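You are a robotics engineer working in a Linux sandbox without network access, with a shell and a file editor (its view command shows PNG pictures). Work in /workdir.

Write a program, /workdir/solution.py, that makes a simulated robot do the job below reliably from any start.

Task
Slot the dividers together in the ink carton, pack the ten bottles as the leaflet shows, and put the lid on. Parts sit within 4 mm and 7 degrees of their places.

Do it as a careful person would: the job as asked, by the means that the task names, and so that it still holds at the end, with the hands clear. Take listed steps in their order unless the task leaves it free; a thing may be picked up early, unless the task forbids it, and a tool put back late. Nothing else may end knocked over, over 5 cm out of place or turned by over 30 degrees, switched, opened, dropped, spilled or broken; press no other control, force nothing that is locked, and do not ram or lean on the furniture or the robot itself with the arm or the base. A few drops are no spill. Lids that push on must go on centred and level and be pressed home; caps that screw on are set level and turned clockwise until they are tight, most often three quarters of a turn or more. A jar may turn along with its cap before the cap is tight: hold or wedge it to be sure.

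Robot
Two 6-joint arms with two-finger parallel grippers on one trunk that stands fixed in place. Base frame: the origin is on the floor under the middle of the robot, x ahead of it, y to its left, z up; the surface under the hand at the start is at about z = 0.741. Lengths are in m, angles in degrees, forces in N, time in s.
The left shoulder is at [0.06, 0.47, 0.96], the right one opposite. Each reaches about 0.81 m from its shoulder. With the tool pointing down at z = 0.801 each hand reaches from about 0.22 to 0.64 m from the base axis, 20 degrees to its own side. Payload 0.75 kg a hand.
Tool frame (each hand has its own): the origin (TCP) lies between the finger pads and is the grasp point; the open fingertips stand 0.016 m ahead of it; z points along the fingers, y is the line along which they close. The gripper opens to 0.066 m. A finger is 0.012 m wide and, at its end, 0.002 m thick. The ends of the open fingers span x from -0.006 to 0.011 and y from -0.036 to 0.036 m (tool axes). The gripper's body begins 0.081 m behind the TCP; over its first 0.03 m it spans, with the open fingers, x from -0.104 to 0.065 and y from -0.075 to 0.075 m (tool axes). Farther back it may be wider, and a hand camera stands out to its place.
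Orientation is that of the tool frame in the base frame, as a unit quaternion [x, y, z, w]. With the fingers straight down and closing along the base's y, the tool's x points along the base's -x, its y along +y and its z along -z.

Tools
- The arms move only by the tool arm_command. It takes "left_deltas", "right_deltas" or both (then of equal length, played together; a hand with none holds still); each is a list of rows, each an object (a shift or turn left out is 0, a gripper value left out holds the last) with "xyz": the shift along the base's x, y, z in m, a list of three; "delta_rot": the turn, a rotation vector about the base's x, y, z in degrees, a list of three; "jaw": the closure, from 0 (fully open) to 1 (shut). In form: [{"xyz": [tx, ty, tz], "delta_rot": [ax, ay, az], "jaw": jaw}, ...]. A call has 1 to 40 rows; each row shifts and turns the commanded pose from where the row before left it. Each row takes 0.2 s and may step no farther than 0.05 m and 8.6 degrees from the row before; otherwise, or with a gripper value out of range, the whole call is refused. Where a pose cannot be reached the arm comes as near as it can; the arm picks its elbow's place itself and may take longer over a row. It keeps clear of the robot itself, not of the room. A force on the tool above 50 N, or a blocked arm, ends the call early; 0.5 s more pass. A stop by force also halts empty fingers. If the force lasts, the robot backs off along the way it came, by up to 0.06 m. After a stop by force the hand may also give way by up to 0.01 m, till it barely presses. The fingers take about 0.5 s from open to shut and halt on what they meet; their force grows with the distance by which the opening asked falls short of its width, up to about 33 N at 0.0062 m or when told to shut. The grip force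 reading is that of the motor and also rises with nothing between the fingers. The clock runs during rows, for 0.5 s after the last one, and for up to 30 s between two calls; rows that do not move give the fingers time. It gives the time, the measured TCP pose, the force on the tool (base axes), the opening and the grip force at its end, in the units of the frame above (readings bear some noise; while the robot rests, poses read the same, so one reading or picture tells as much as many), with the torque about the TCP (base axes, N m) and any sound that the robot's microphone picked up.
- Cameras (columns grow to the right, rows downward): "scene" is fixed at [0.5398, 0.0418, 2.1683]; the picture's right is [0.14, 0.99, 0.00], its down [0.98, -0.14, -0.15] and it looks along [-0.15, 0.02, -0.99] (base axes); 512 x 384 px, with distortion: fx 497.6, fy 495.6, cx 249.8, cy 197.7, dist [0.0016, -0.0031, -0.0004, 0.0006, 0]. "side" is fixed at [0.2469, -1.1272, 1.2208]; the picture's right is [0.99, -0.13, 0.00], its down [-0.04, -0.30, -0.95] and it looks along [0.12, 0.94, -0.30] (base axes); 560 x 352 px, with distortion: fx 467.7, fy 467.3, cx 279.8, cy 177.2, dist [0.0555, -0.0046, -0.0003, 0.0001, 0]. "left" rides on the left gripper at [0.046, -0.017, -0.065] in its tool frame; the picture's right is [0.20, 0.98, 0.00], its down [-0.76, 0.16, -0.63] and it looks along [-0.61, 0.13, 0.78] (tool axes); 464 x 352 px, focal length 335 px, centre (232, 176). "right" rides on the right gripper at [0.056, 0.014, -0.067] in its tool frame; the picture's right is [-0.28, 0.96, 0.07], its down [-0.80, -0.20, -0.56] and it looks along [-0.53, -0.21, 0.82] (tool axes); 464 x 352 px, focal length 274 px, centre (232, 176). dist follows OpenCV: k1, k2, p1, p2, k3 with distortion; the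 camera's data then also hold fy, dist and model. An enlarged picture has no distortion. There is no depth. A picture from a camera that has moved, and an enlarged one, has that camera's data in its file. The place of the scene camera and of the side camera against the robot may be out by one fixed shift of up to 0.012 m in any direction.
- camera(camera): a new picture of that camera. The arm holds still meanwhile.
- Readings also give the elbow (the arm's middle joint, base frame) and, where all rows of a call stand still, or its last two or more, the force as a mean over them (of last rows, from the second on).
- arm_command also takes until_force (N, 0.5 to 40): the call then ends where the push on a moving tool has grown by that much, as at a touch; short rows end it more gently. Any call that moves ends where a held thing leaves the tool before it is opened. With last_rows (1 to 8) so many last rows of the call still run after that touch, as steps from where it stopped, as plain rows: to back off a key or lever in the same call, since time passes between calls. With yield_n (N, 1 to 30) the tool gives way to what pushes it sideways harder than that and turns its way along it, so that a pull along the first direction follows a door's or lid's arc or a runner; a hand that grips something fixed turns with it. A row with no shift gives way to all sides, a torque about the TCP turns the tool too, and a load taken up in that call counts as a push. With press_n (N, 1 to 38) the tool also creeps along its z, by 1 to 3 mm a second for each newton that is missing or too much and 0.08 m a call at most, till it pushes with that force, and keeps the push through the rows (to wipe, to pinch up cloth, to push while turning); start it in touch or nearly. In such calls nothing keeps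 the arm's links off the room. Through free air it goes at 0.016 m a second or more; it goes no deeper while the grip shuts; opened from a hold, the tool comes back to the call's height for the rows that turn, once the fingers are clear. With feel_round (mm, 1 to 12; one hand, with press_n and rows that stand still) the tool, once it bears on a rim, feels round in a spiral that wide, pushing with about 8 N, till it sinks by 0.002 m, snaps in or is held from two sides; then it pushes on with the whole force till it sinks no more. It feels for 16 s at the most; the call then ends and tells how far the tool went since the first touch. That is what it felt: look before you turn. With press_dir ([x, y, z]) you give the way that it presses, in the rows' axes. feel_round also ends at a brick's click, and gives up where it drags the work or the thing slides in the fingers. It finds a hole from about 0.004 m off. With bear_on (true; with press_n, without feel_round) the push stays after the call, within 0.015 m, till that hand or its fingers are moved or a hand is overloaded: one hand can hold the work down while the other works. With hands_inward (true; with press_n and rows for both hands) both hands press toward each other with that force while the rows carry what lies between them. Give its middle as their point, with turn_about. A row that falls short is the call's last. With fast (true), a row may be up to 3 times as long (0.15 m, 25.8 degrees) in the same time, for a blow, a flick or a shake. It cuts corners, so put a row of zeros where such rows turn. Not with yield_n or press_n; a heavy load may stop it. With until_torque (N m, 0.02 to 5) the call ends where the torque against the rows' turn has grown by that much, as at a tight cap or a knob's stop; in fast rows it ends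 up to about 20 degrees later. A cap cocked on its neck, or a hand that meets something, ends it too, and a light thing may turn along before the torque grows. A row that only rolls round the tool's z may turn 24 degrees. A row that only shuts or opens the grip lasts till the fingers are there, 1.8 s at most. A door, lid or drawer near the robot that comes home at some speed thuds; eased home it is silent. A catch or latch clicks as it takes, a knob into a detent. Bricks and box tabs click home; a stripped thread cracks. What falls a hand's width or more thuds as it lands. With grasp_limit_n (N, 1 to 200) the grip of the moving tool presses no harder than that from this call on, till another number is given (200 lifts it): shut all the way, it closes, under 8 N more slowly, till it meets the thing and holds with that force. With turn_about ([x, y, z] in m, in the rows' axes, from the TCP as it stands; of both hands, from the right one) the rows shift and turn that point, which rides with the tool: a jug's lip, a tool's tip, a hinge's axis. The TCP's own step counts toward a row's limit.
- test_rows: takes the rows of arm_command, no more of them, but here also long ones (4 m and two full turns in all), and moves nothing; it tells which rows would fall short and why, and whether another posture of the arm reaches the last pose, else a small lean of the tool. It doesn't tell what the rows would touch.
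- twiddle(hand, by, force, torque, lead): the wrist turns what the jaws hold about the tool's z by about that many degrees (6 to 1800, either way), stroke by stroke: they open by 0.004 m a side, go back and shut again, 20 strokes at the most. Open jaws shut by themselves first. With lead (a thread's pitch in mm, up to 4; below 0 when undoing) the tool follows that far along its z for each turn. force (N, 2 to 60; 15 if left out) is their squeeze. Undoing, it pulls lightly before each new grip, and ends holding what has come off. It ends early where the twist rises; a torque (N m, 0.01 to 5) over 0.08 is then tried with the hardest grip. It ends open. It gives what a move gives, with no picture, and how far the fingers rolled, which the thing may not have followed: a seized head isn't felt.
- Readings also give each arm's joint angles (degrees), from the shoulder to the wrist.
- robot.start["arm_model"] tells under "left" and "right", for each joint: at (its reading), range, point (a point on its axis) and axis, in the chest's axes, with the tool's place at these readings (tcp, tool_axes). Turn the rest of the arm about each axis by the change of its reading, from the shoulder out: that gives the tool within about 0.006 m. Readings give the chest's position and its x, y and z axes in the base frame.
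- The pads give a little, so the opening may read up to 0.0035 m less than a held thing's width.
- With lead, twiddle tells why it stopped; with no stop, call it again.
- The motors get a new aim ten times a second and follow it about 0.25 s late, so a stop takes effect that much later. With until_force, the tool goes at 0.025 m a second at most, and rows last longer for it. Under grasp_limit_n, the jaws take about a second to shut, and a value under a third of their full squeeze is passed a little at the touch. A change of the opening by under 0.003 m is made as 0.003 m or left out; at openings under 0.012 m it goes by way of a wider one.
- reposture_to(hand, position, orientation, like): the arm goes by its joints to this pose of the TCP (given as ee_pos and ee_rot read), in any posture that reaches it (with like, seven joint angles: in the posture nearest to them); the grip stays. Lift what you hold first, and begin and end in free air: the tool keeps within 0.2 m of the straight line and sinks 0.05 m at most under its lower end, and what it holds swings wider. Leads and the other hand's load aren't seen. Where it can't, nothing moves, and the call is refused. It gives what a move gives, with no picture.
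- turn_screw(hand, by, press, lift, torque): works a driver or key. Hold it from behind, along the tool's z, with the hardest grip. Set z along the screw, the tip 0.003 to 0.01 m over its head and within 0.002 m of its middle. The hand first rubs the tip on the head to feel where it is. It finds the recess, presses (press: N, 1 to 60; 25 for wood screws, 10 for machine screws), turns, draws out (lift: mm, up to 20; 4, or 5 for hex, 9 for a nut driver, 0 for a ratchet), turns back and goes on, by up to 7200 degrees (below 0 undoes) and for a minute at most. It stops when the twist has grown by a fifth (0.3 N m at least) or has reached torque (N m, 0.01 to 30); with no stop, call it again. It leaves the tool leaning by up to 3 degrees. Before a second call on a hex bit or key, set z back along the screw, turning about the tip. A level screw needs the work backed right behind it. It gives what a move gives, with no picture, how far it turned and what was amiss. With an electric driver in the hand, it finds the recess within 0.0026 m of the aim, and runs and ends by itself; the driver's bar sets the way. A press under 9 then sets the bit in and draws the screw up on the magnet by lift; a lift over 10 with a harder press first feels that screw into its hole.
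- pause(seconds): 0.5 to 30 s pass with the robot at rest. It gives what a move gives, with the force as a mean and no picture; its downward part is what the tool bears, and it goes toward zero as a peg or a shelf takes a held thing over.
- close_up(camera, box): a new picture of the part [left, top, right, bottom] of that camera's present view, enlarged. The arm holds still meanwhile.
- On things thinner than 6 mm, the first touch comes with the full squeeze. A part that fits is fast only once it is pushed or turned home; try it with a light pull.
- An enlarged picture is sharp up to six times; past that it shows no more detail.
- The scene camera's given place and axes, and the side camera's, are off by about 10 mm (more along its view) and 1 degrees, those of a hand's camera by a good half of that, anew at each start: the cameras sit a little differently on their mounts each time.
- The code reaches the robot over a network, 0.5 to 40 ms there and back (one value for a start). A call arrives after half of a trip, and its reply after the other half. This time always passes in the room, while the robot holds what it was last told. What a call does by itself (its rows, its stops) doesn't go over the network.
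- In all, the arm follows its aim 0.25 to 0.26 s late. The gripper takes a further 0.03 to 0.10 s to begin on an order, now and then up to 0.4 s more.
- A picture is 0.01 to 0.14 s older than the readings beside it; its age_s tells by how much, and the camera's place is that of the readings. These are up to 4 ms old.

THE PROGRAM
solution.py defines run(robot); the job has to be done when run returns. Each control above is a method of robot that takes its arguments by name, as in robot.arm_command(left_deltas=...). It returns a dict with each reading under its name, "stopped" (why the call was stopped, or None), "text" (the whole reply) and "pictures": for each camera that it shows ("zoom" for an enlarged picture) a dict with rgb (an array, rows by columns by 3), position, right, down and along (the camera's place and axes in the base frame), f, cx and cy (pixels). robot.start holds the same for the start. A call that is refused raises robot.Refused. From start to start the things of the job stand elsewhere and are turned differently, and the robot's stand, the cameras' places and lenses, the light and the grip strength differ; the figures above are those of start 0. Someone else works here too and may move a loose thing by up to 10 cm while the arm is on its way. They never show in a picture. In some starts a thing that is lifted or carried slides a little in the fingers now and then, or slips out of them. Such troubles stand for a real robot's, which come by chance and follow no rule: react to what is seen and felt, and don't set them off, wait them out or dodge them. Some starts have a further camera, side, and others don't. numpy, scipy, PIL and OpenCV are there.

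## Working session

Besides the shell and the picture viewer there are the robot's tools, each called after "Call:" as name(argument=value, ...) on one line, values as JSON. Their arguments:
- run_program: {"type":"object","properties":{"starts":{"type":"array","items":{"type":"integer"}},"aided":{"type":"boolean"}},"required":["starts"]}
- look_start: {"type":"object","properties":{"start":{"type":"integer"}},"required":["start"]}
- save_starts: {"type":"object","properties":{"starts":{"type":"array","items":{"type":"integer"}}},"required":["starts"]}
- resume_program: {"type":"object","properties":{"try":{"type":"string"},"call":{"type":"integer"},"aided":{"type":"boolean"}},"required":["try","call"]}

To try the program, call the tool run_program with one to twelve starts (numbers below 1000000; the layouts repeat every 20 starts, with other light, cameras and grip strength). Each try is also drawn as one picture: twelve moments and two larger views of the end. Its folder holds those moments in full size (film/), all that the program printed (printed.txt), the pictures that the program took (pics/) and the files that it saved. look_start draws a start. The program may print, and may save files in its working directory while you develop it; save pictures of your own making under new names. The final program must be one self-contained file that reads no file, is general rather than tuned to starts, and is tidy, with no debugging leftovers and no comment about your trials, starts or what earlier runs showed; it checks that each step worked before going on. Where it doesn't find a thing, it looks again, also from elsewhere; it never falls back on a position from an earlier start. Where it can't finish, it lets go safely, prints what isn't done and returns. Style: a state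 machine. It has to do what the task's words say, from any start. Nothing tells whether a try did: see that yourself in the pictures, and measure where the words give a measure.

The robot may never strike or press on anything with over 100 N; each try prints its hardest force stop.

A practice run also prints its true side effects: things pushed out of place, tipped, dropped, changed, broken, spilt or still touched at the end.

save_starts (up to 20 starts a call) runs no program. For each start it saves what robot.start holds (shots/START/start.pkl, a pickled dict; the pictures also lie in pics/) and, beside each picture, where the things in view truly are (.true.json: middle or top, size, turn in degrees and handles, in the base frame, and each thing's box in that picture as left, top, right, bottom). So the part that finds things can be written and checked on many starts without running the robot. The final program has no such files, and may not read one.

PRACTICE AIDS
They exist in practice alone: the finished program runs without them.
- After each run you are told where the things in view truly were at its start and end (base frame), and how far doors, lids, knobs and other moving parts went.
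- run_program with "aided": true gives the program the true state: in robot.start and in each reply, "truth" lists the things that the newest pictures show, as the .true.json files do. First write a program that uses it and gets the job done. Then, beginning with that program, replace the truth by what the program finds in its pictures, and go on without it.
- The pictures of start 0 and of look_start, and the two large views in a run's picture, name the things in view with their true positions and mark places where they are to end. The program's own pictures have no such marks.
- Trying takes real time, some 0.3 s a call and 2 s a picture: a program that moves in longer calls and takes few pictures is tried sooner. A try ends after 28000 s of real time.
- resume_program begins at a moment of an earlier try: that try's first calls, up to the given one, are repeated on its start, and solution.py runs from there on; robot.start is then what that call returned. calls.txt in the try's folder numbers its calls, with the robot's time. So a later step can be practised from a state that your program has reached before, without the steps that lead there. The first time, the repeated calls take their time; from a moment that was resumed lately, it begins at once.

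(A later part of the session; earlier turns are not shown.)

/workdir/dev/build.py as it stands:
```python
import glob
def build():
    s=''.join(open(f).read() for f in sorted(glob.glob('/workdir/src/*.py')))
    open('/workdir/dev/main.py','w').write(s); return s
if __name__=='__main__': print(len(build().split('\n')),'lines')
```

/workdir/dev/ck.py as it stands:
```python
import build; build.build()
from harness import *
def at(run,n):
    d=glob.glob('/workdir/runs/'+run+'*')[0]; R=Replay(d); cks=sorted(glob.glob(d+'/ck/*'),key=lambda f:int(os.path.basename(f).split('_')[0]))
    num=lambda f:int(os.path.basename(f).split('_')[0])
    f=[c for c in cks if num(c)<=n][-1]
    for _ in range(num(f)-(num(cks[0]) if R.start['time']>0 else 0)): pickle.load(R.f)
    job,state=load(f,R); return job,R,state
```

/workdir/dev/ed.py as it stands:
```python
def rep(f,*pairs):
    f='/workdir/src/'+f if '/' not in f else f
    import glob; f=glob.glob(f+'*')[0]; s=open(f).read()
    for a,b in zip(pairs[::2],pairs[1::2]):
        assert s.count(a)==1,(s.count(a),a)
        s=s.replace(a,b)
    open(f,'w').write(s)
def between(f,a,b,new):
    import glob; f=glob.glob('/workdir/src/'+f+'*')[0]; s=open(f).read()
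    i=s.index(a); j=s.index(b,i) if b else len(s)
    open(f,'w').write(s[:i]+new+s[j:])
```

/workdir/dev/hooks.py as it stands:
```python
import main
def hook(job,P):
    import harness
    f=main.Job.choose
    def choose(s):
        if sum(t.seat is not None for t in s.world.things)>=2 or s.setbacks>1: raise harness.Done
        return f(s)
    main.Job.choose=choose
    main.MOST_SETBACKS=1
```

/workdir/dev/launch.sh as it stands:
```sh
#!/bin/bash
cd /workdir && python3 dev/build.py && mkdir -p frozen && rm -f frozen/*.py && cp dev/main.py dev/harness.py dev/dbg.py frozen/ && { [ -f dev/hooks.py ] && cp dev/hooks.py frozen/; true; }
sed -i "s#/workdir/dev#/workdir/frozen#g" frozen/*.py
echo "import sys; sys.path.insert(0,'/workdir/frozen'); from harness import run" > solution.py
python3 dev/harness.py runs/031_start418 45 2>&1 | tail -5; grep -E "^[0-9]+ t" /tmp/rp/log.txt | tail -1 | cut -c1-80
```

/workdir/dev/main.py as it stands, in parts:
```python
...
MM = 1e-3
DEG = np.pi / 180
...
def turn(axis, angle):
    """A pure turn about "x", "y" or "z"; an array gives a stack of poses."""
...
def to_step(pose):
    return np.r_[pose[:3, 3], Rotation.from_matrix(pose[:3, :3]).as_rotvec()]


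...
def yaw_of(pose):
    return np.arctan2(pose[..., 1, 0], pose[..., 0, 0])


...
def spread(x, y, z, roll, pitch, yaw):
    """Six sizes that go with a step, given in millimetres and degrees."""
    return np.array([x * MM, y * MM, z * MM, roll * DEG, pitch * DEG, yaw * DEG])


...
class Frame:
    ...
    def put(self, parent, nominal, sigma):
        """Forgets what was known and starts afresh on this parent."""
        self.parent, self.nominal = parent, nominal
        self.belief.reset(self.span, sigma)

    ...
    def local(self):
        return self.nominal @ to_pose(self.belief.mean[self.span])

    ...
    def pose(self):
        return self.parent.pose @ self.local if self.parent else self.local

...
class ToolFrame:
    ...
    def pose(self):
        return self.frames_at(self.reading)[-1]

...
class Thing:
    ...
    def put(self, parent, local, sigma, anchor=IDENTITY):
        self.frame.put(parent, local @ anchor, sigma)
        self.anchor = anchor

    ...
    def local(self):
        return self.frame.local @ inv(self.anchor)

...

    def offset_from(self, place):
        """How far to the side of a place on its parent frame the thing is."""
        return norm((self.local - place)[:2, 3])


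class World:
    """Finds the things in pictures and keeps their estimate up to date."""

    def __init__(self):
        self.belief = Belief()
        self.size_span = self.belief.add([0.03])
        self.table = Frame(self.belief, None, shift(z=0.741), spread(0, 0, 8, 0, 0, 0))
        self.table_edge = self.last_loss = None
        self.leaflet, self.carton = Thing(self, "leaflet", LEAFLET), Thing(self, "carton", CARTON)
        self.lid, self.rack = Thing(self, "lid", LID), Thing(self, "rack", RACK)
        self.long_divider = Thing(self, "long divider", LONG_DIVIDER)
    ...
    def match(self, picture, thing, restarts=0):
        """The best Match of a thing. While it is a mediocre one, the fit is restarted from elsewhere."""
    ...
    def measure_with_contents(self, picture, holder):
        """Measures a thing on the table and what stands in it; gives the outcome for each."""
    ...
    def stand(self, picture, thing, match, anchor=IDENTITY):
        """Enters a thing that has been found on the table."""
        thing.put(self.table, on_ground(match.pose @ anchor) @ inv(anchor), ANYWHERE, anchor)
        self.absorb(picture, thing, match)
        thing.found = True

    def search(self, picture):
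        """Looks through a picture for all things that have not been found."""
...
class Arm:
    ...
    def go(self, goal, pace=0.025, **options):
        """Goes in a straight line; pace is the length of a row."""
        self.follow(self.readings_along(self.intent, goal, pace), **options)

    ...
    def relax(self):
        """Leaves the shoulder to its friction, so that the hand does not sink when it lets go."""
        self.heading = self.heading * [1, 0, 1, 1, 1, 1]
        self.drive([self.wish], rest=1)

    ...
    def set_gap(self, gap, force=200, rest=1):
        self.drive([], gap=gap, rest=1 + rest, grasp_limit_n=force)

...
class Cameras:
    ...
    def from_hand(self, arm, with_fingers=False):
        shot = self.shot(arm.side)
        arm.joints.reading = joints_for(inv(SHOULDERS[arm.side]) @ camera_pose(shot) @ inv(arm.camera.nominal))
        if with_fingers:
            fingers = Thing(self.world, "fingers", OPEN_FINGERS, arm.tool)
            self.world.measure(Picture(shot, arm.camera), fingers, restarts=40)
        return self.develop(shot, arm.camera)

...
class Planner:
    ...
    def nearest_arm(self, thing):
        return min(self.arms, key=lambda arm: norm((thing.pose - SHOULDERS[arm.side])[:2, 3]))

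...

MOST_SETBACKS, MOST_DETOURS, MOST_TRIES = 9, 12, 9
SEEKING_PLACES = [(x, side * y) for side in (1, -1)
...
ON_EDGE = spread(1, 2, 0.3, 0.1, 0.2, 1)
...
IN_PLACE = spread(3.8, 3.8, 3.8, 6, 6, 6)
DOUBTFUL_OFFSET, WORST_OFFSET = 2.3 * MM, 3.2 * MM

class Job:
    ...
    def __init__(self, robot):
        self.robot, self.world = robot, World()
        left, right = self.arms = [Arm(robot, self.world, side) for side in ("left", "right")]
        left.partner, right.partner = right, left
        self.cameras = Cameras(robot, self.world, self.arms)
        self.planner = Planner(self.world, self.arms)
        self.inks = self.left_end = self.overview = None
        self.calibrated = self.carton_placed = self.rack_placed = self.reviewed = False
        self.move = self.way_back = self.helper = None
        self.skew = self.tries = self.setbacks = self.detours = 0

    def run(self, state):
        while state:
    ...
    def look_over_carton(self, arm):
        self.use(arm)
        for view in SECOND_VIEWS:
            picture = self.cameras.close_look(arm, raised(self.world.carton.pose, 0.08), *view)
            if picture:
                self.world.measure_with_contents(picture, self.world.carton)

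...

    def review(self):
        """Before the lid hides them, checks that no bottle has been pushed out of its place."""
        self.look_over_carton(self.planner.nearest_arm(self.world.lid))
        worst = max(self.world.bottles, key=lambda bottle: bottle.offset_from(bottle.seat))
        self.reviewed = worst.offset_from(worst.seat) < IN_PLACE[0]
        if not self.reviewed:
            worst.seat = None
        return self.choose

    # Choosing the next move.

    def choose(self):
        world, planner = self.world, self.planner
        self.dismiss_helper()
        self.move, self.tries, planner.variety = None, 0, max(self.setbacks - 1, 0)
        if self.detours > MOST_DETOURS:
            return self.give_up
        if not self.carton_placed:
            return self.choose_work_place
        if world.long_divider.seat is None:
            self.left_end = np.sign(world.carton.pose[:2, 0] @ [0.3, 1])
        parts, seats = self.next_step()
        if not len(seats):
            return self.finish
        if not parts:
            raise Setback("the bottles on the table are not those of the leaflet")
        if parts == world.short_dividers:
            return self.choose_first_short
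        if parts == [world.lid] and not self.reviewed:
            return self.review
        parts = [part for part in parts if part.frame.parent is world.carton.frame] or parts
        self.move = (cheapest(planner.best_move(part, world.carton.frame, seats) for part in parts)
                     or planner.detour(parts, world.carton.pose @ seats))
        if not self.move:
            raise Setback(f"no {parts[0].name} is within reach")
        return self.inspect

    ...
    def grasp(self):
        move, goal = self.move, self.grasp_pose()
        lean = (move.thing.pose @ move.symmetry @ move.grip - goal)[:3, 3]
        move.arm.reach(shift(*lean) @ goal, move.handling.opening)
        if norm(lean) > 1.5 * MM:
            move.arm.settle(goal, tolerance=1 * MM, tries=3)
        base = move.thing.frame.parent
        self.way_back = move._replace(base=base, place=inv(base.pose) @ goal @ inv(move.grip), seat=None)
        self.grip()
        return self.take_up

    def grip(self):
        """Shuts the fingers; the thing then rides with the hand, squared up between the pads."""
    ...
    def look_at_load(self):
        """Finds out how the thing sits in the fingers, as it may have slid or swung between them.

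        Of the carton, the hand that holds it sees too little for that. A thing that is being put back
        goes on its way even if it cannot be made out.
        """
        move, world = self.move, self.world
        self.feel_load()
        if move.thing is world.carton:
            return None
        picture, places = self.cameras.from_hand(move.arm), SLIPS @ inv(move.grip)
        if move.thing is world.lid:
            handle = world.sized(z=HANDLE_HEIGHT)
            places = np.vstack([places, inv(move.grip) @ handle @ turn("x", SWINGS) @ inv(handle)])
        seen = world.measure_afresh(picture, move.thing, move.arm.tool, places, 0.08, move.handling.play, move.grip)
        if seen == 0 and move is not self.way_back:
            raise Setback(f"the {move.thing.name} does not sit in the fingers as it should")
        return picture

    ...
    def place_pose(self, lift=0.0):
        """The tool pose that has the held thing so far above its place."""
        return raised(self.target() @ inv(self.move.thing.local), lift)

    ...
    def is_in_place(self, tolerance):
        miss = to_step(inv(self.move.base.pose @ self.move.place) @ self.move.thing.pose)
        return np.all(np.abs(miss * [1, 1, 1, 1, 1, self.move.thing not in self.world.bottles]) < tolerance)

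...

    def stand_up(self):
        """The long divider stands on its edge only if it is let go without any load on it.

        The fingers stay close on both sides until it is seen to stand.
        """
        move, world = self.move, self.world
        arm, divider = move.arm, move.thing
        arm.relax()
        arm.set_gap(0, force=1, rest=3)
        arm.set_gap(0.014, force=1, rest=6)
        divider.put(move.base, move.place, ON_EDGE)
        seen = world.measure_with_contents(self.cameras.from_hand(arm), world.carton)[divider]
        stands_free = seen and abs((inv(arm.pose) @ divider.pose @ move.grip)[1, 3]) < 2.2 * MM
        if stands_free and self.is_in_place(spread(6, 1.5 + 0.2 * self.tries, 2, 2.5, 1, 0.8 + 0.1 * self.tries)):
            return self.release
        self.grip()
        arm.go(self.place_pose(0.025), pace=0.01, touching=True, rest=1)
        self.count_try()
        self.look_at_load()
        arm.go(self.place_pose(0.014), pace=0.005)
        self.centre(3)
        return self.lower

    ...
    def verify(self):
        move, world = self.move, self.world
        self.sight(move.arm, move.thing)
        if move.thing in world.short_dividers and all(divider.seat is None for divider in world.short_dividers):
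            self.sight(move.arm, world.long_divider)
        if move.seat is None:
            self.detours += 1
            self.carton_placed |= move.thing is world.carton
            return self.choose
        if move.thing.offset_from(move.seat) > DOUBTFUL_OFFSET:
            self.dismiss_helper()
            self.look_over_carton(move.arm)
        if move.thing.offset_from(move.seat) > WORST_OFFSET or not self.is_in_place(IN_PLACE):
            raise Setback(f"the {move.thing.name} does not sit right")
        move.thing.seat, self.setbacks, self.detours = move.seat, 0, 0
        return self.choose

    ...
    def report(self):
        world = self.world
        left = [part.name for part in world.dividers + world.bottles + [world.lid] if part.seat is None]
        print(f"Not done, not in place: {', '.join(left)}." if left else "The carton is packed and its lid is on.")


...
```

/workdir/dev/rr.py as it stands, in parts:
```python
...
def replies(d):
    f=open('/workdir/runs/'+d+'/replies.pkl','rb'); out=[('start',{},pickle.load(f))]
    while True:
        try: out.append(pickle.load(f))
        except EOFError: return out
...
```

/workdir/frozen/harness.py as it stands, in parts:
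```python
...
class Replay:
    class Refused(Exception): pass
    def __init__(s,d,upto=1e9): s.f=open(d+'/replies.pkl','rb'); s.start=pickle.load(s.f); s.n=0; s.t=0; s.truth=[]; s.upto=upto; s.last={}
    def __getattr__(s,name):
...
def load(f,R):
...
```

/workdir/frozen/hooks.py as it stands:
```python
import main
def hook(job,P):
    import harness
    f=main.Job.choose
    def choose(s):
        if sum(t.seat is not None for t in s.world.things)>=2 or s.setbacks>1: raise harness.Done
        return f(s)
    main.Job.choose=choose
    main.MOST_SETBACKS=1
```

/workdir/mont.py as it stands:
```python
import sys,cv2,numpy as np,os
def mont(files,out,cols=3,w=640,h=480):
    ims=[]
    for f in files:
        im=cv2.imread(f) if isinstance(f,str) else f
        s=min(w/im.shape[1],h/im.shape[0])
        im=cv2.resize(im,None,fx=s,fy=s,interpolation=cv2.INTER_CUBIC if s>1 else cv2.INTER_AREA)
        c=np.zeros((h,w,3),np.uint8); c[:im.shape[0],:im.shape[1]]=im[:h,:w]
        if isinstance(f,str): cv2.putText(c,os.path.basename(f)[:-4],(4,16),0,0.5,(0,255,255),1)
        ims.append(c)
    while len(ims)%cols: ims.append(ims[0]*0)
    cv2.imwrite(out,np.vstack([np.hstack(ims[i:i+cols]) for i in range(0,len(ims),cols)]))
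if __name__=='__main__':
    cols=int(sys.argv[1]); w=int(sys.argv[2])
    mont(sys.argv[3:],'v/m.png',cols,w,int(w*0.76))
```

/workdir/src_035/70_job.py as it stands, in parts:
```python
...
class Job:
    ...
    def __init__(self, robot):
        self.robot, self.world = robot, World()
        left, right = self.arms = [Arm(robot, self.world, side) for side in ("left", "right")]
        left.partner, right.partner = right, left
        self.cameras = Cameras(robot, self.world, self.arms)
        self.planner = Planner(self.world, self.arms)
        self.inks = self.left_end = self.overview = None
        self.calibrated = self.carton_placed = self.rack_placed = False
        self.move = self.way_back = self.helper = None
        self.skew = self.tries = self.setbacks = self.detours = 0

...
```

View /workdir/v/m.png

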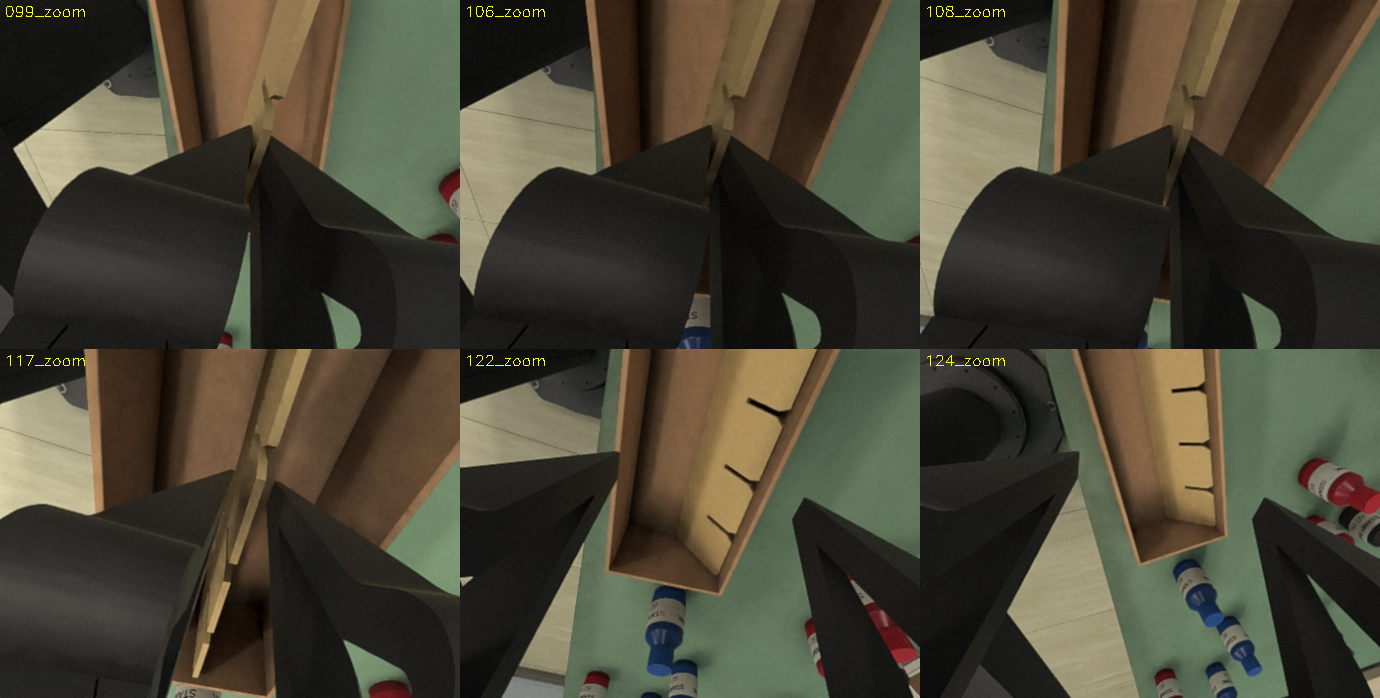

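```bash
cd /workdir && cat > solution.py <<'E'
def show(r):
    print(r['time'],r.get('left_ee_pos'),r.get('left_finger_gap'),[(u['name'],u['centre'],u.get('tilt')) for u in r.get('truth',[]) if 'long' in u['name'] or 'carton' in u['name']])
def run(robot):
    show(robot.start)
    for k in range(3):
        show(robot.arm_command(left_deltas=[{}])); robot.close_up(camera='left',box=[0,0,464,352])
E
```

```text
(no output)
```

Call:
resume_program(try="runs/040_start806", call=93, aided=true)

```text
start 806: the program ran to its end; ended at 194 s after 6 calls; force stops 0; side effects: ic long is still touched; picture: runs/042_start806/film.png
truly, at the start (base frame, m): ink carton middle [0.437, 0.095, 0.766], turned 130.0 degrees; long divider middle [0.469, 0.339, 0.771], turned 100.0 degrees; short divider middle [0.338, 0.315, 0.771], turned 100.0 degrees; short divider middle [0.371, 0.321, 0.771], turned 100.0 degrees; short divider middle [0.404, 0.327, 0.771], turned 100.0 degrees; short divider middle [0.437, 0.333, 0.771], turned 100.0 degrees; ink bottle middle [0.39, -0.395, 0.776], turned 27.0 degrees; ink bottle middle [0.568, 0.079, 0.776], turned 12.0 degrees; ink bottle middle [0.598, -0.14, 0.776], turned 155.0 degrees; ink bottle middle [0.303, -0.357, 0.776], turned -35.0 degrees; ink bottle middle [0.643, -0.043, 0.776], turned -110.0 degrees; ink bottle middle [0.365, -0.141, 0.776], turned 174.0 degrees; ink bottle middle [0.416, -0.279, 0.776], turned 171.0 degrees; ink bottle middle [0.573, -0.343, 0.776], turned -89.0 degrees; ink bottle middle [0.537, -0.136, 0.776], turned -166.0 degrees; ink bottle middle [0.526, -0.057, 0.776], turned -144.0 degrees
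truly, at the end (base frame, m): ink carton middle [0.348, 0.044, 0.766], turned 91.0 degrees; long divider middle [0.352, 0.045, 0.767], turned 91.0 degrees; short divider middle [0.337, 0.315, 0.771], turned 100.0 degrees; short divider middle [0.37, 0.321, 0.771], turned 100.0 degrees; short divider middle [0.403, 0.327, 0.771], turned 100.0 degrees; short divider middle [0.435, 0.333, 0.771], turned 100.0 degrees; ink bottle middle [0.39, -0.395, 0.776], turned 27.0 degrees; ink bottle middle [0.568, 0.079, 0.776], turned 12.0 degrees; ink bottle middle [0.598, -0.14, 0.776], turned 155.0 degrees; ink bottle middle [0.303, -0.357, 0.776], turned -35.0 degrees; ink bottle middle [0.643, -0.043, 0.776], turned -110.0 degrees; ink bottle middle [0.365, -0.141, 0.776], turned 174.0 degrees; ink bottle middle [0.416, -0.279, 0.776], turned 171.0 degrees; ink bottle middle [0.573, -0.343, 0.776], turned -89.0 degrees; ink bottle middle [0.537, -0.136, 0.776], turned -166.0 degrees; ink bottle middle [0.526, -0.057, 0.776], turned -144.0 degrees
192.2 [0.3488, 0.0423, 0.7889] 0.0143 [('ink carton', [0.348, 0.044, 0.766], 0), ('long divider', [0.348, 0.044, 0.767], 3)]
192.9 [0.3488, 0.0423, 0.7889] 0.0143 [('ink carton', [0.348, 0.044, 0.766], 0), ('long divider', [0.352, 0.045, 0.767], 12)]
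193.7 [0.3488, 0.0423, 0.7889] 0.0143 [('ink carton', [0.348, 0.044, 0.766], 0), ('long divider', [0.352, 0.045, 0.767], 12)]
194.4 [0.3488, 0.0423, 0.7889] 0.0143 [('ink carton', [0.348, 0.044, 0.766], 0), ('long divider', [0.352, 0.045, 0.767], 12)]
```

Call:
resume_program(try="runs/040_start806", call=95, aided=true)

```text
start 806: the program ran to its end; ended at 196 s after 6 calls; force stops 0; side effects: ic long is still touched; picture: runs/043_start806/film.png
truly, at the start (base frame, m): ink carton middle [0.437, 0.095, 0.766], turned 130.0 degrees; long divider middle [0.469, 0.339, 0.771], turned 100.0 degrees; short divider middle [0.338, 0.315, 0.771], turned 100.0 degrees; short divider middle [0.371, 0.321, 0.771], turned 100.0 degrees; short divider middle [0.404, 0.327, 0.771], turned 100.0 degrees; short divider middle [0.437, 0.333, 0.771], turned 100.0 degrees; ink bottle middle [0.39, -0.395, 0.776], turned 27.0 degrees; ink bottle middle [0.568, 0.079, 0.776], turned 12.0 degrees; ink bottle middle [0.598, -0.14, 0.776], turned 155.0 degrees; ink bottle middle [0.303, -0.357, 0.776], turned -35.0 degrees; ink bottle middle [0.643, -0.043, 0.776], turned -110.0 degrees; ink bottle middle [0.365, -0.141, 0.776], turned 174.0 degrees; ink bottle middle [0.416, -0.279, 0.776], turned 171.0 degrees; ink bottle middle [0.573, -0.343, 0.776], turned -89.0 degrees; ink bottle middle [0.537, -0.136, 0.776], turned -166.0 degrees; ink bottle middle [0.526, -0.057, 0.776], turned -144.0 degrees
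truly, at the end (base frame, m): ink carton middle [0.348, 0.044, 0.766], turned 91.0 degrees; long divider middle [0.356, 0.045, 0.766], turned 91.0 degrees; short divider middle [0.337, 0.315, 0.771], turned 100.0 degrees; short divider middle [0.37, 0.321, 0.771], turned 100.0 degrees; short divider middle [0.403, 0.327, 0.771], turned 100.0 degrees; short divider middle [0.435, 0.333, 0.771], turned 100.0 degrees; ink bottle middle [0.39, -0.395, 0.776], turned 27.0 degrees; ink bottle middle [0.568, 0.079, 0.776], turned 12.0 degrees; ink bottle middle [0.598, -0.14, 0.776], turned 155.0 degrees; ink bottle middle [0.303, -0.357, 0.776], turned -35.0 degrees; ink bottle middle [0.643, -0.043, 0.776], turned -110.0 degrees; ink bottle middle [0.365, -0.141, 0.776], turned 174.0 degrees; ink bottle middle [0.416, -0.279, 0.776], turned 171.0 degrees; ink bottle middle [0.573, -0.343, 0.776], turned -89.0 degrees; ink bottle middle [0.537, -0.136, 0.776], turned -166.0 degrees; ink bottle middle [0.526, -0.057, 0.776], turned -144.0 degrees
193.5 [0.3485, 0.0421, 0.7889] 0.0286 [('ink carton', [0.348, 0.044, 0.766], 0), ('long divider', [0.356, 0.045, 0.766], 19)]
194.2 [0.3485, 0.0421, 0.7889] 0.0286 [('ink carton', [0.348, 0.044, 0.766], 0), ('long divider', [0.356, 0.045, 0.766], 19)]
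194.9 [0.3485, 0.0421, 0.7889] 0.0286 [('ink carton', [0.348, 0.044, 0.766], 0), ('long divider', [0.356, 0.045, 0.766], 19)]
195.7 [0.3485, 0.0421, 0.7889] 0.0286 [('ink carton', [0.348, 0.044, 0.766], 0), ('long divider', [0.356, 0.045, 0.766], 19)]
```

```bash
cd /workdir && python3 - <<'E'
import glob,re
for d in sorted(glob.glob('runs/*')):
    try: L=open(d+'/log.txt').read().split('\n')
    except: continue
    cur=st=''
    for l in L:
        m=re.search(r'>(inspect|steady) \w+ (.*) cost',l)
        if m: cur=m[2]
        m=re.match(r'\d+ t\d+ [A-Z_]+>(\w+)',l)
        if m: st=m[1]
        if l.startswith('PRINT') and re.search('left the tool|not in the fingers|nothing under',l): print(d[5:],cur,st,l[6:10],end=' | ')
E
echo; grep -n "" runs/040_start820/calls.txt | sed -n 515,560p | cut -d: -f2 | tr '\n' ';'; ls runs/040_start820/pics/*.png | tail -26 | xargs -n1 basename | tr '\n' ' '
```

```text
020_start102 black bottle grasp 362  | 023_start205 blue bottle grasp 881  | 023_start205 blue bottle grasp 1454 | 023_start205 blue bottle grasp 2104 | 023_start205 blue bottle grasp 2748 | 026_start204   225  | 026_start204 red bottle carry 428  | 030_start300 red bottle take_up 297  | 030_start300 blue bottle take_up 475  | 030_start301 red bottle take_up 321  | 030_start301 red bottle carry 370  | 030_start301 black bottle take_up 423  | 030_start301 black bottle grasp 466  | 030_start302 black bottle grasp 61 S | 030_start302 black bottle grasp 82 S | 030_start302 red bottle lower 394  | 030_start302 red bottle grasp 405  | 030_start302 red bottle grasp 425  | 030_start302 red bottle grasp 445  | 030_start302 red bottle grasp 465  | 030_start302 black bottle grasp 794  | 030_start302 black bottle grasp 814  | 030_start302 black bottle grasp 837  | 030_start302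 black bottle grasp 857  | 030_start302 black bottle grasp 877  | 030_start302 black bottle grasp 897  | 030_start302 black bottle grasp 917  | 030_start302 black bottle grasp 937  | 030_start302 black bottle grasp 958  | 030_start303 lid grasp 538  | 032_start406 red bottle take_up 443  | 034_start301 carton align 945  | 036_start616 lid carry 670  | 037_start800 lid grasp 635  | 
515 705.6 s arm_command;516 706.7 s arm_command;517 706.8 s close_up;518 708.4 s arm_command;519 709.1 s arm_command;520 710.1 s arm_command;521 710.8 s arm_command;522 711.5 s arm_command;523 712.6 s arm_command;524 713.6 s arm_command;525 714.5 s arm_command;526 715.6 s arm_command;527 716.8 s arm_command;528 717.9 s arm_command;529 719.0 s arm_command;530 719.7 s arm_command;531 720.9 s arm_command;532 722.6 s arm_command;533 723.7 s arm_command;534 723.7 s close_up;535 730.7 s arm_command;536 737.3 s arm_command;537 737.4 s close_up;538 743.9 s arm_command;539 743.9 s close_up;540 747.2 s arm_command;541 747.2 s close_up;542 748.0 s arm_command;543 748.9 s arm_command;544 750.0 s arm_command;545 750.8 s arm_command;546 751.5 s arm_command;547 752.6 s arm_command;548 753.8 s arm_command;549 755.3 s arm_command;550 761.3 s arm_command;551 761.3 s close_up;552 768.0 s arm_command;553 768.0 s close_up;554 769.0 s arm_command;555 770.1 s arm_command;556 770.1 s close_up;557 770.2 s close_up;558 776.8 s arm_command;559 777.7 s arm_command;560 778.6 s arm_command;547_zoom.png 556_zoom.png 560_zoom.png 577_zoom.png 580_zoom.png 583_zoom.png 585_zoom.png 595_zoom.png 597_zoom.png 600_zoom.png 601_zoom.png 610_zoom.png 611_zoom.png 612_zoom.png 613_zoom.png 614_zoom.png 615_zoom.png 616_zoom.png 617_zoom.png 618_zoom.png 619_zoom.png 621_zoom.png 623_zoom.png 626_zoom.png 627_zoom.png 639_zoom.png 
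```

```bash
cd /workdir && tail -n 42 runs/040_start820/calls.txt | tr '\n' ';' | sed 's/arm_command/a/g'; python3 mont.py 4 400 runs/040_start820/pics/{595,597,600,601,619,623,627,639}_zoom.png
```

```text
554 769.0 s a;555 770.1 s a;556 770.1 s close_up;557 770.2 s close_up;558 776.8 s a;559 777.7 s a;560 778.6 s a;561 780.0 s a;562 781.3 s a;563 783.0 s a;564 789.6 s a;565 789.6 s close_up;566 789.6 s close_up;567 789.7 s close_up;568 789.7 s close_up;569 789.7 s close_up;570 789.7 s close_up;571 789.8 s close_up;572 789.8 s close_up;573 789.8 s close_up;574 789.8 s close_up;575 796.8 s a;576 796.8 s close_up;577 803.5 s a;578 803.5 s close_up;579 804.5 s a;580 805.6 s a;581 805.7 s close_up;582 805.7 s close_up;583 812.3 s a;584 813.2 s a;585 814.4 s a;586 815.5 s a;587 816.6 s a;588 817.4 s a;589 818.5 s a;590 819.6 s a;591 820.8 s a;592 822.3 s a;593 823.4 s a;594 823.4 s close_up;595 829.4 s a;
```

View /workdir/v/m.png

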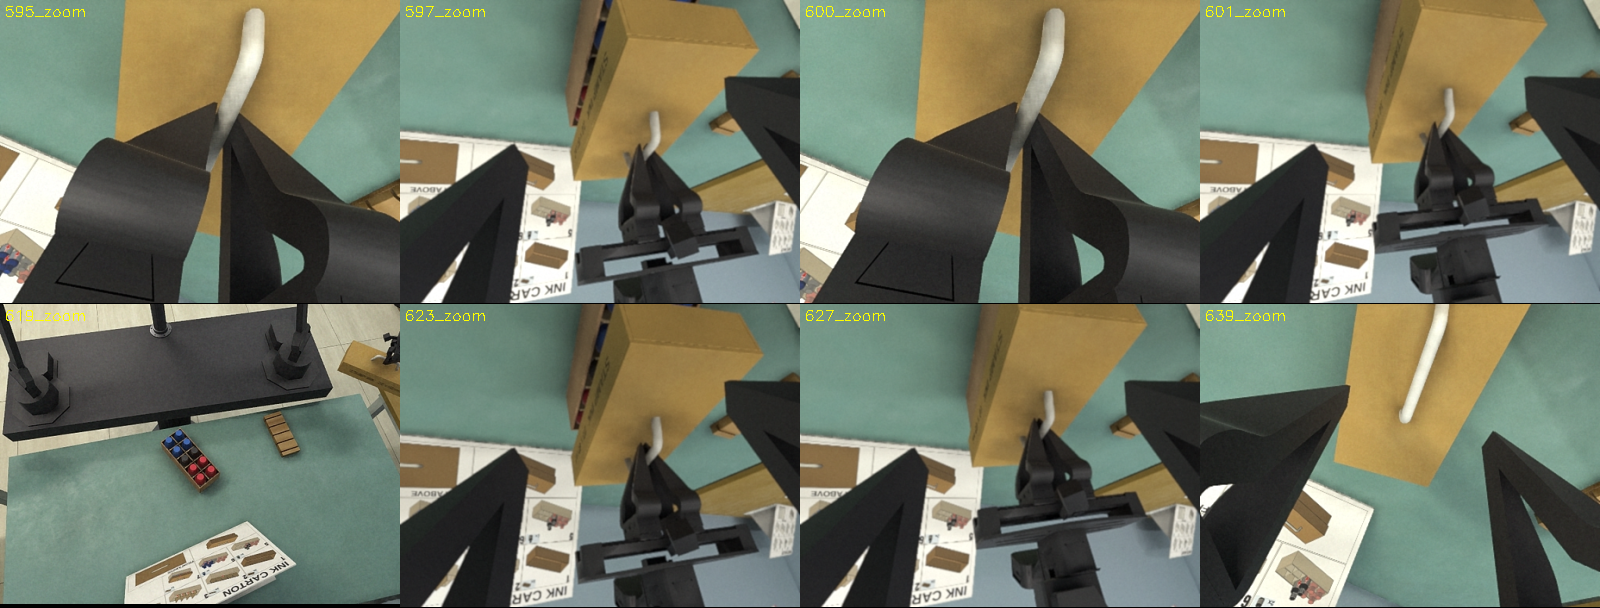

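```bash
cd /workdir/dev && export OMP_NUM_THREADS=1 && cat > rv.py <<'E'
from ck import *
E=[];T=[];Y=[]
for d in sorted(sum([glob.glob('/workdir/runs/'+a+'*') for a in sys.argv[1:]],[])):
    ns=re.findall(r'(\d+) t\d+ REVIEW',open(d+'/log.txt').read())
    if not ns: continue
    n=int(ns[-1]); job,R,st=at(d.split('/')[-1],n); w=job.world
    f=open(d+'/replies.pkl','rb'); pickle.load(f)
    for _ in range(n): tr=pickle.load(f)[2].get('truth')
    c=[u for u in tr if 'carton' in u['name']][0]; C=w.carton.pose[:2,:2]
    B=np.array([(np.subtract(u['centre'],c['centre'])[:2])@C for u in tr if 'bottle' in u['name']])
    e=np.array([b.local[:2,3] for b in w.bottles]); s=np.array([b.seat[:2,3] for b in w.bottles])
    t=np.array([B[norm(B-x,axis=1).argmin()] for x in e]); ok=norm(t-e,axis=1)<.01; e,s,t=e[ok],s[ok],t[ok]
    a=np.sum(e[:,0]*t[:,1]-e[:,1]*t[:,0])/np.sum(e*e); t=t@turn('z',a)[:2,:2]
    E.append((e-s)*1e3);T.append((t-s)*1e3)
    print(d[-3:],ok.sum(),'est',np.sort(norm(E[-1],axis=1))[::-1][:3],'true',np.sort(norm(T[-1],axis=1))[::-1][:3],'bias',(t-e).mean(0)*1e3,'scale %.3f'%(np.sum(t*e)/np.sum(e*e)),'yaw',np.array([to_step(inv(x.seat)@x.local)[5]/DEG for x in w.short_dividers]+np.array(90))%180-90)
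E=np.vstack(E);T=np.vstack(T); np.set_printoptions(precision=2); print('rms true',T.std(0),'est',E.std(0),'diff',(T-E).std(0))
E
python3 rv.py 037
```

```text
800 10 est [1.9 1.5 1.3] true [2.6 2.2 2.2] bias [-0.3 -0.2] scale 1.001 yaw [-0.6 -0.2 -0.3  0.0]
801 10 est [2.2 2.1 1.7] true [2.6 2.5 2.0] bias [-0.2 -0.1] scale 1.003 yaw [-0.9  0.2  1.3  0.2]
802 10 est [2.1 2.0 1.3] true [2.6 2.0 1.6] bias [-0.1  0.5] scale 1.001 yaw [ 0.4 -0.0  0.2  0.3]
803 10 est [2.5 1.9 1.5] true [2.6 2.5 2.0] bias [-0.1 -0.3] scale 0.999 yaw [-1.1  0.1 -0.9 -0.1]
805 10 est [2.5 2.0 1.6] true [2.3 1.7 1.7] bias [-0.2 -0.1] scale 1.002 yaw [0.0 0.1 0.5 0.1]
807 10 est [2.5 1.7 1.4] true [1.9 1.7 1.5] bias [-0.6  0.1] scale 1.002 yaw [ 0.9 -0.2  0.6  0.5]
808 10 est [1.8 1.7 1.3] true [1.8 1.8 1.6] bias [0.4 0.4] scale 1.005 yaw [-0.4 -1.0  2.0 -1.5]
811 10 est [2.3 1.8 1.4] true [2.1 1.9 1.8] bias [-0.1  0.5] scale 1.005 yaw [-0.1  0.2 -0.2  0.7]
812 10 est [1.9 1.5 1.0] true [2.3 1.6 1.6] bias [0.3 0.4] scale 1.000 yaw [0.2 0.2 1.0 0.1]
815 10 est [1.6 1.2 1.1] true [1.3 1.3 1.3] bias [-0.3 -0.1] scale 1.002 yaw [ 0.4 -0.5  0.2  0.1]
rms true [0.96 1.01] est [0.89 0.83] diff [0.44 0.49]
```

```bash
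cd /workdir && cat > solution.py <<'E'
import time
def tl(r): return [(u.get('tilt'),round(u['centre'][0]*1000)) for u in r.get('truth',[]) if 'long' in u['name']]
def run(robot):
    print(robot.start['time'],tl(robot.start))
    r=robot.arm_command(left_deltas=[{'jaw':1-14/66}],grasp_limit_n=1); print(r['time'],r['left_finger_gap'],tl(r))
    o=[]
    for k in range(24):
        time.sleep(.06); r=robot.camera(camera='left'); o+=tl(r)
    print(o, robot.pause(seconds=.5)['time'])
E
```

```text
(no output)
```

Call:
resume_program(try="runs/040_start806", call=92, aided=true)

```text
start 806: the program ran to its end; ended at 194 s after 26 calls; force stops 0; side effects: ic long is still touched; picture: runs/044_start806/film.png
truly, at the start (base frame, m): ink carton middle [0.437, 0.095, 0.766], turned 130.0 degrees; long divider middle [0.469, 0.339, 0.771], turned 100.0 degrees; short divider middle [0.338, 0.315, 0.771], turned 100.0 degrees; short divider middle [0.371, 0.321, 0.771], turned 100.0 degrees; short divider middle [0.404, 0.327, 0.771], turned 100.0 degrees; short divider middle [0.437, 0.333, 0.771], turned 100.0 degrees; ink bottle middle [0.39, -0.395, 0.776], turned 27.0 degrees; ink bottle middle [0.568, 0.079, 0.776], turned 12.0 degrees; ink bottle middle [0.598, -0.14, 0.776], turned 155.0 degrees; ink bottle middle [0.303, -0.357, 0.776], turned -35.0 degrees; ink bottle middle [0.643, -0.043, 0.776], turned -110.0 degrees; ink bottle middle [0.365, -0.141, 0.776], turned 174.0 degrees; ink bottle middle [0.416, -0.279, 0.776], turned 171.0 degrees; ink bottle middle [0.573, -0.343, 0.776], turned -89.0 degrees; ink bottle middle [0.537, -0.136, 0.776], turned -166.0 degrees; ink bottle middle [0.526, -0.057, 0.776], turned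 -144.0 degrees
truly, at the end (base frame, m): ink carton middle [0.348, 0.044, 0.766], turned 91.0 degrees; long divider middle [0.352, 0.045, 0.767], turned 91.0 degrees; short divider middle [0.337, 0.315, 0.771], turned 100.0 degrees; short divider middle [0.37, 0.321, 0.771], turned 100.0 degrees; short divider middle [0.403, 0.327, 0.771], turned 100.0 degrees; short divider middle [0.435, 0.333, 0.771], turned 100.0 degrees; ink bottle middle [0.39, -0.395, 0.776], turned 27.0 degrees; ink bottle middle [0.568, 0.079, 0.776], turned 12.0 degrees; ink bottle middle [0.598, -0.14, 0.776], turned 155.0 degrees; ink bottle middle [0.303, -0.357, 0.776], turned -35.0 degrees; ink bottle middle [0.643, -0.043, 0.776], turned -110.0 degrees; ink bottle middle [0.365, -0.141, 0.776], turned 174.0 degrees; ink bottle middle [0.416, -0.279, 0.776], turned 171.0 degrees; ink bottle middle [0.573, -0.343, 0.776], turned -89.0 degrees; ink bottle middle [0.537, -0.136, 0.776], turned -166.0 degrees; ink bottle middle [0.526, -0.057, 0.776], turned -144.0 degrees
190.1 [(2, 349)]
191.0 0.0143 [(4, 346)]
[(5, 346), (5, 346), (4, 346), (4, 345), (4, 345), (4, 345), (4, 345), (4, 345), (4, 345), (4, 345), (4, 345), (2, 346), (1, 347), (3, 348), (7, 350), (12, 353), (12, 352), (12, 352), (12, 352), (12, 352), (12, 352), (12, 352), (12, 352), (12, 352)] 194.1
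```

```bash
cd /workdir/dev && export OMP_NUM_THREADS=1 && python3 - <<'E'
from ed import *
between('40','    def offset_from(self, place):','\n\nclass World','''    def misfit(self, seat):
        """How far aside or askew of a seat in the carton the thing is; 1 is as much as the task allows."""
        askew = 0 if len(self.shape.drums) else abs(np.sin(yaw_of(inv(seat) @ self.local)))
        return max(norm((self.local - seat)[:2, 3]) / (4 * MM), askew / (7 * DEG))
''')
between('70','    def review(self):','\n    # Choosing the next','''    def review(self):
        """Before the lid hides them, checks that no part has been pushed out of its place by a later one.

        A bottle is then packed anew. That also turns back a short divider that cuts into its cell.
        """
        world = self.world
        self.look_over_carton(self.planner.nearest_arm(world.lid))
        worst = max(world.bottles + world.short_dividers, key=lambda part: part.misfit(part.seat))
        self.reviews_left = self.reviews_left - 1 if worst.misfit(worst.seat) > BAD_MISFIT else 0
        if self.reviews_left:
            if worst in world.short_dividers:
                worst = min(world.bottles, key=lambda bottle: abs((inv(worst.local) @ bottle.seat)[1, 3]))
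            worst.seat = None
        return self.choose
''')
between('70','''        move, world = self.move, self.world
        arm, divider = move.arm, move.thing
        arm.relax()''','        self.grip()\n        arm.go(self.place_pose(0.025)','''        arm = self.move.arm
        arm.relax()
        arm.set_gap(0, force=1, rest=3)
        if all(self.stands_free(gap) for gap in (0.014, 0.02)):
            return self.release
''')
rep('70','''    def stand_up(self):''','''    def stands_free(self, gap):
        """Opens the fingers gently, waits, and tells whether the long divider stands in its place clear of them."""
        move = self.move
        move.arm.set_gap(gap, force=1, rest=10)
        move.thing.put(move.base, move.place, ON_EDGE)
        seen = self.world.measure_with_contents(self.cameras.from_hand(move.arm), self.world.carton)[move.thing]
        return (seen and abs((inv(move.arm.pose) @ move.thing.pose @ move.grip)[1, 3]) < gap / 2 - 4.8 * MM
                and self.is_in_place(spread(6, 1.5 + 0.2 * self.tries, 2, 2.5, 1, 0.8 + 0.1 * self.tries)))

    def stand_up(self):''','until it is seen to stand.','until it is seen to stand, and to stay so.',
'DOUBTFUL_OFFSET, WORST_OFFSET = 2.3 * MM, 3.2 * MM','DOUBTFUL_MISFIT, BAD_MISFIT = 0.58, 0.83',
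'move.thing.offset_from(move.seat) > DOUBTFUL_OFFSET','move.thing.misfit(move.seat) > DOUBTFUL_MISFIT',
'move.thing.offset_from(move.seat) > WORST_OFFSET','move.thing.misfit(move.seat) > BAD_MISFIT',
'self.rack_placed = self.reviewed = False','self.rack_placed = False',
'self.setbacks = self.detours = 0\n','self.setbacks = self.detours = 0\n        self.reviews_left = MOST_REVIEWS\n',
'MOST_TRIES = 9, 12, 9','MOST_TRIES, MOST_REVIEWS = 9, 12, 9, 6',
'and not self.reviewed:','and self.reviews_left:',
'''        left = [part.name for part in world.dividers + world.bottles + [world.lid] if part.seat is None]
''','''        left = [part.name for part in world.dividers + world.bottles + [world.lid]
                if part.seat is None or part.misfit(part.seat) > 1]
''')
E
rm hooks.py; cd .. && dev/launch.sh; awk 'length>120' dev/main.py
```

```text
2299 lines
44 t128 INSPECT>grasp 
```

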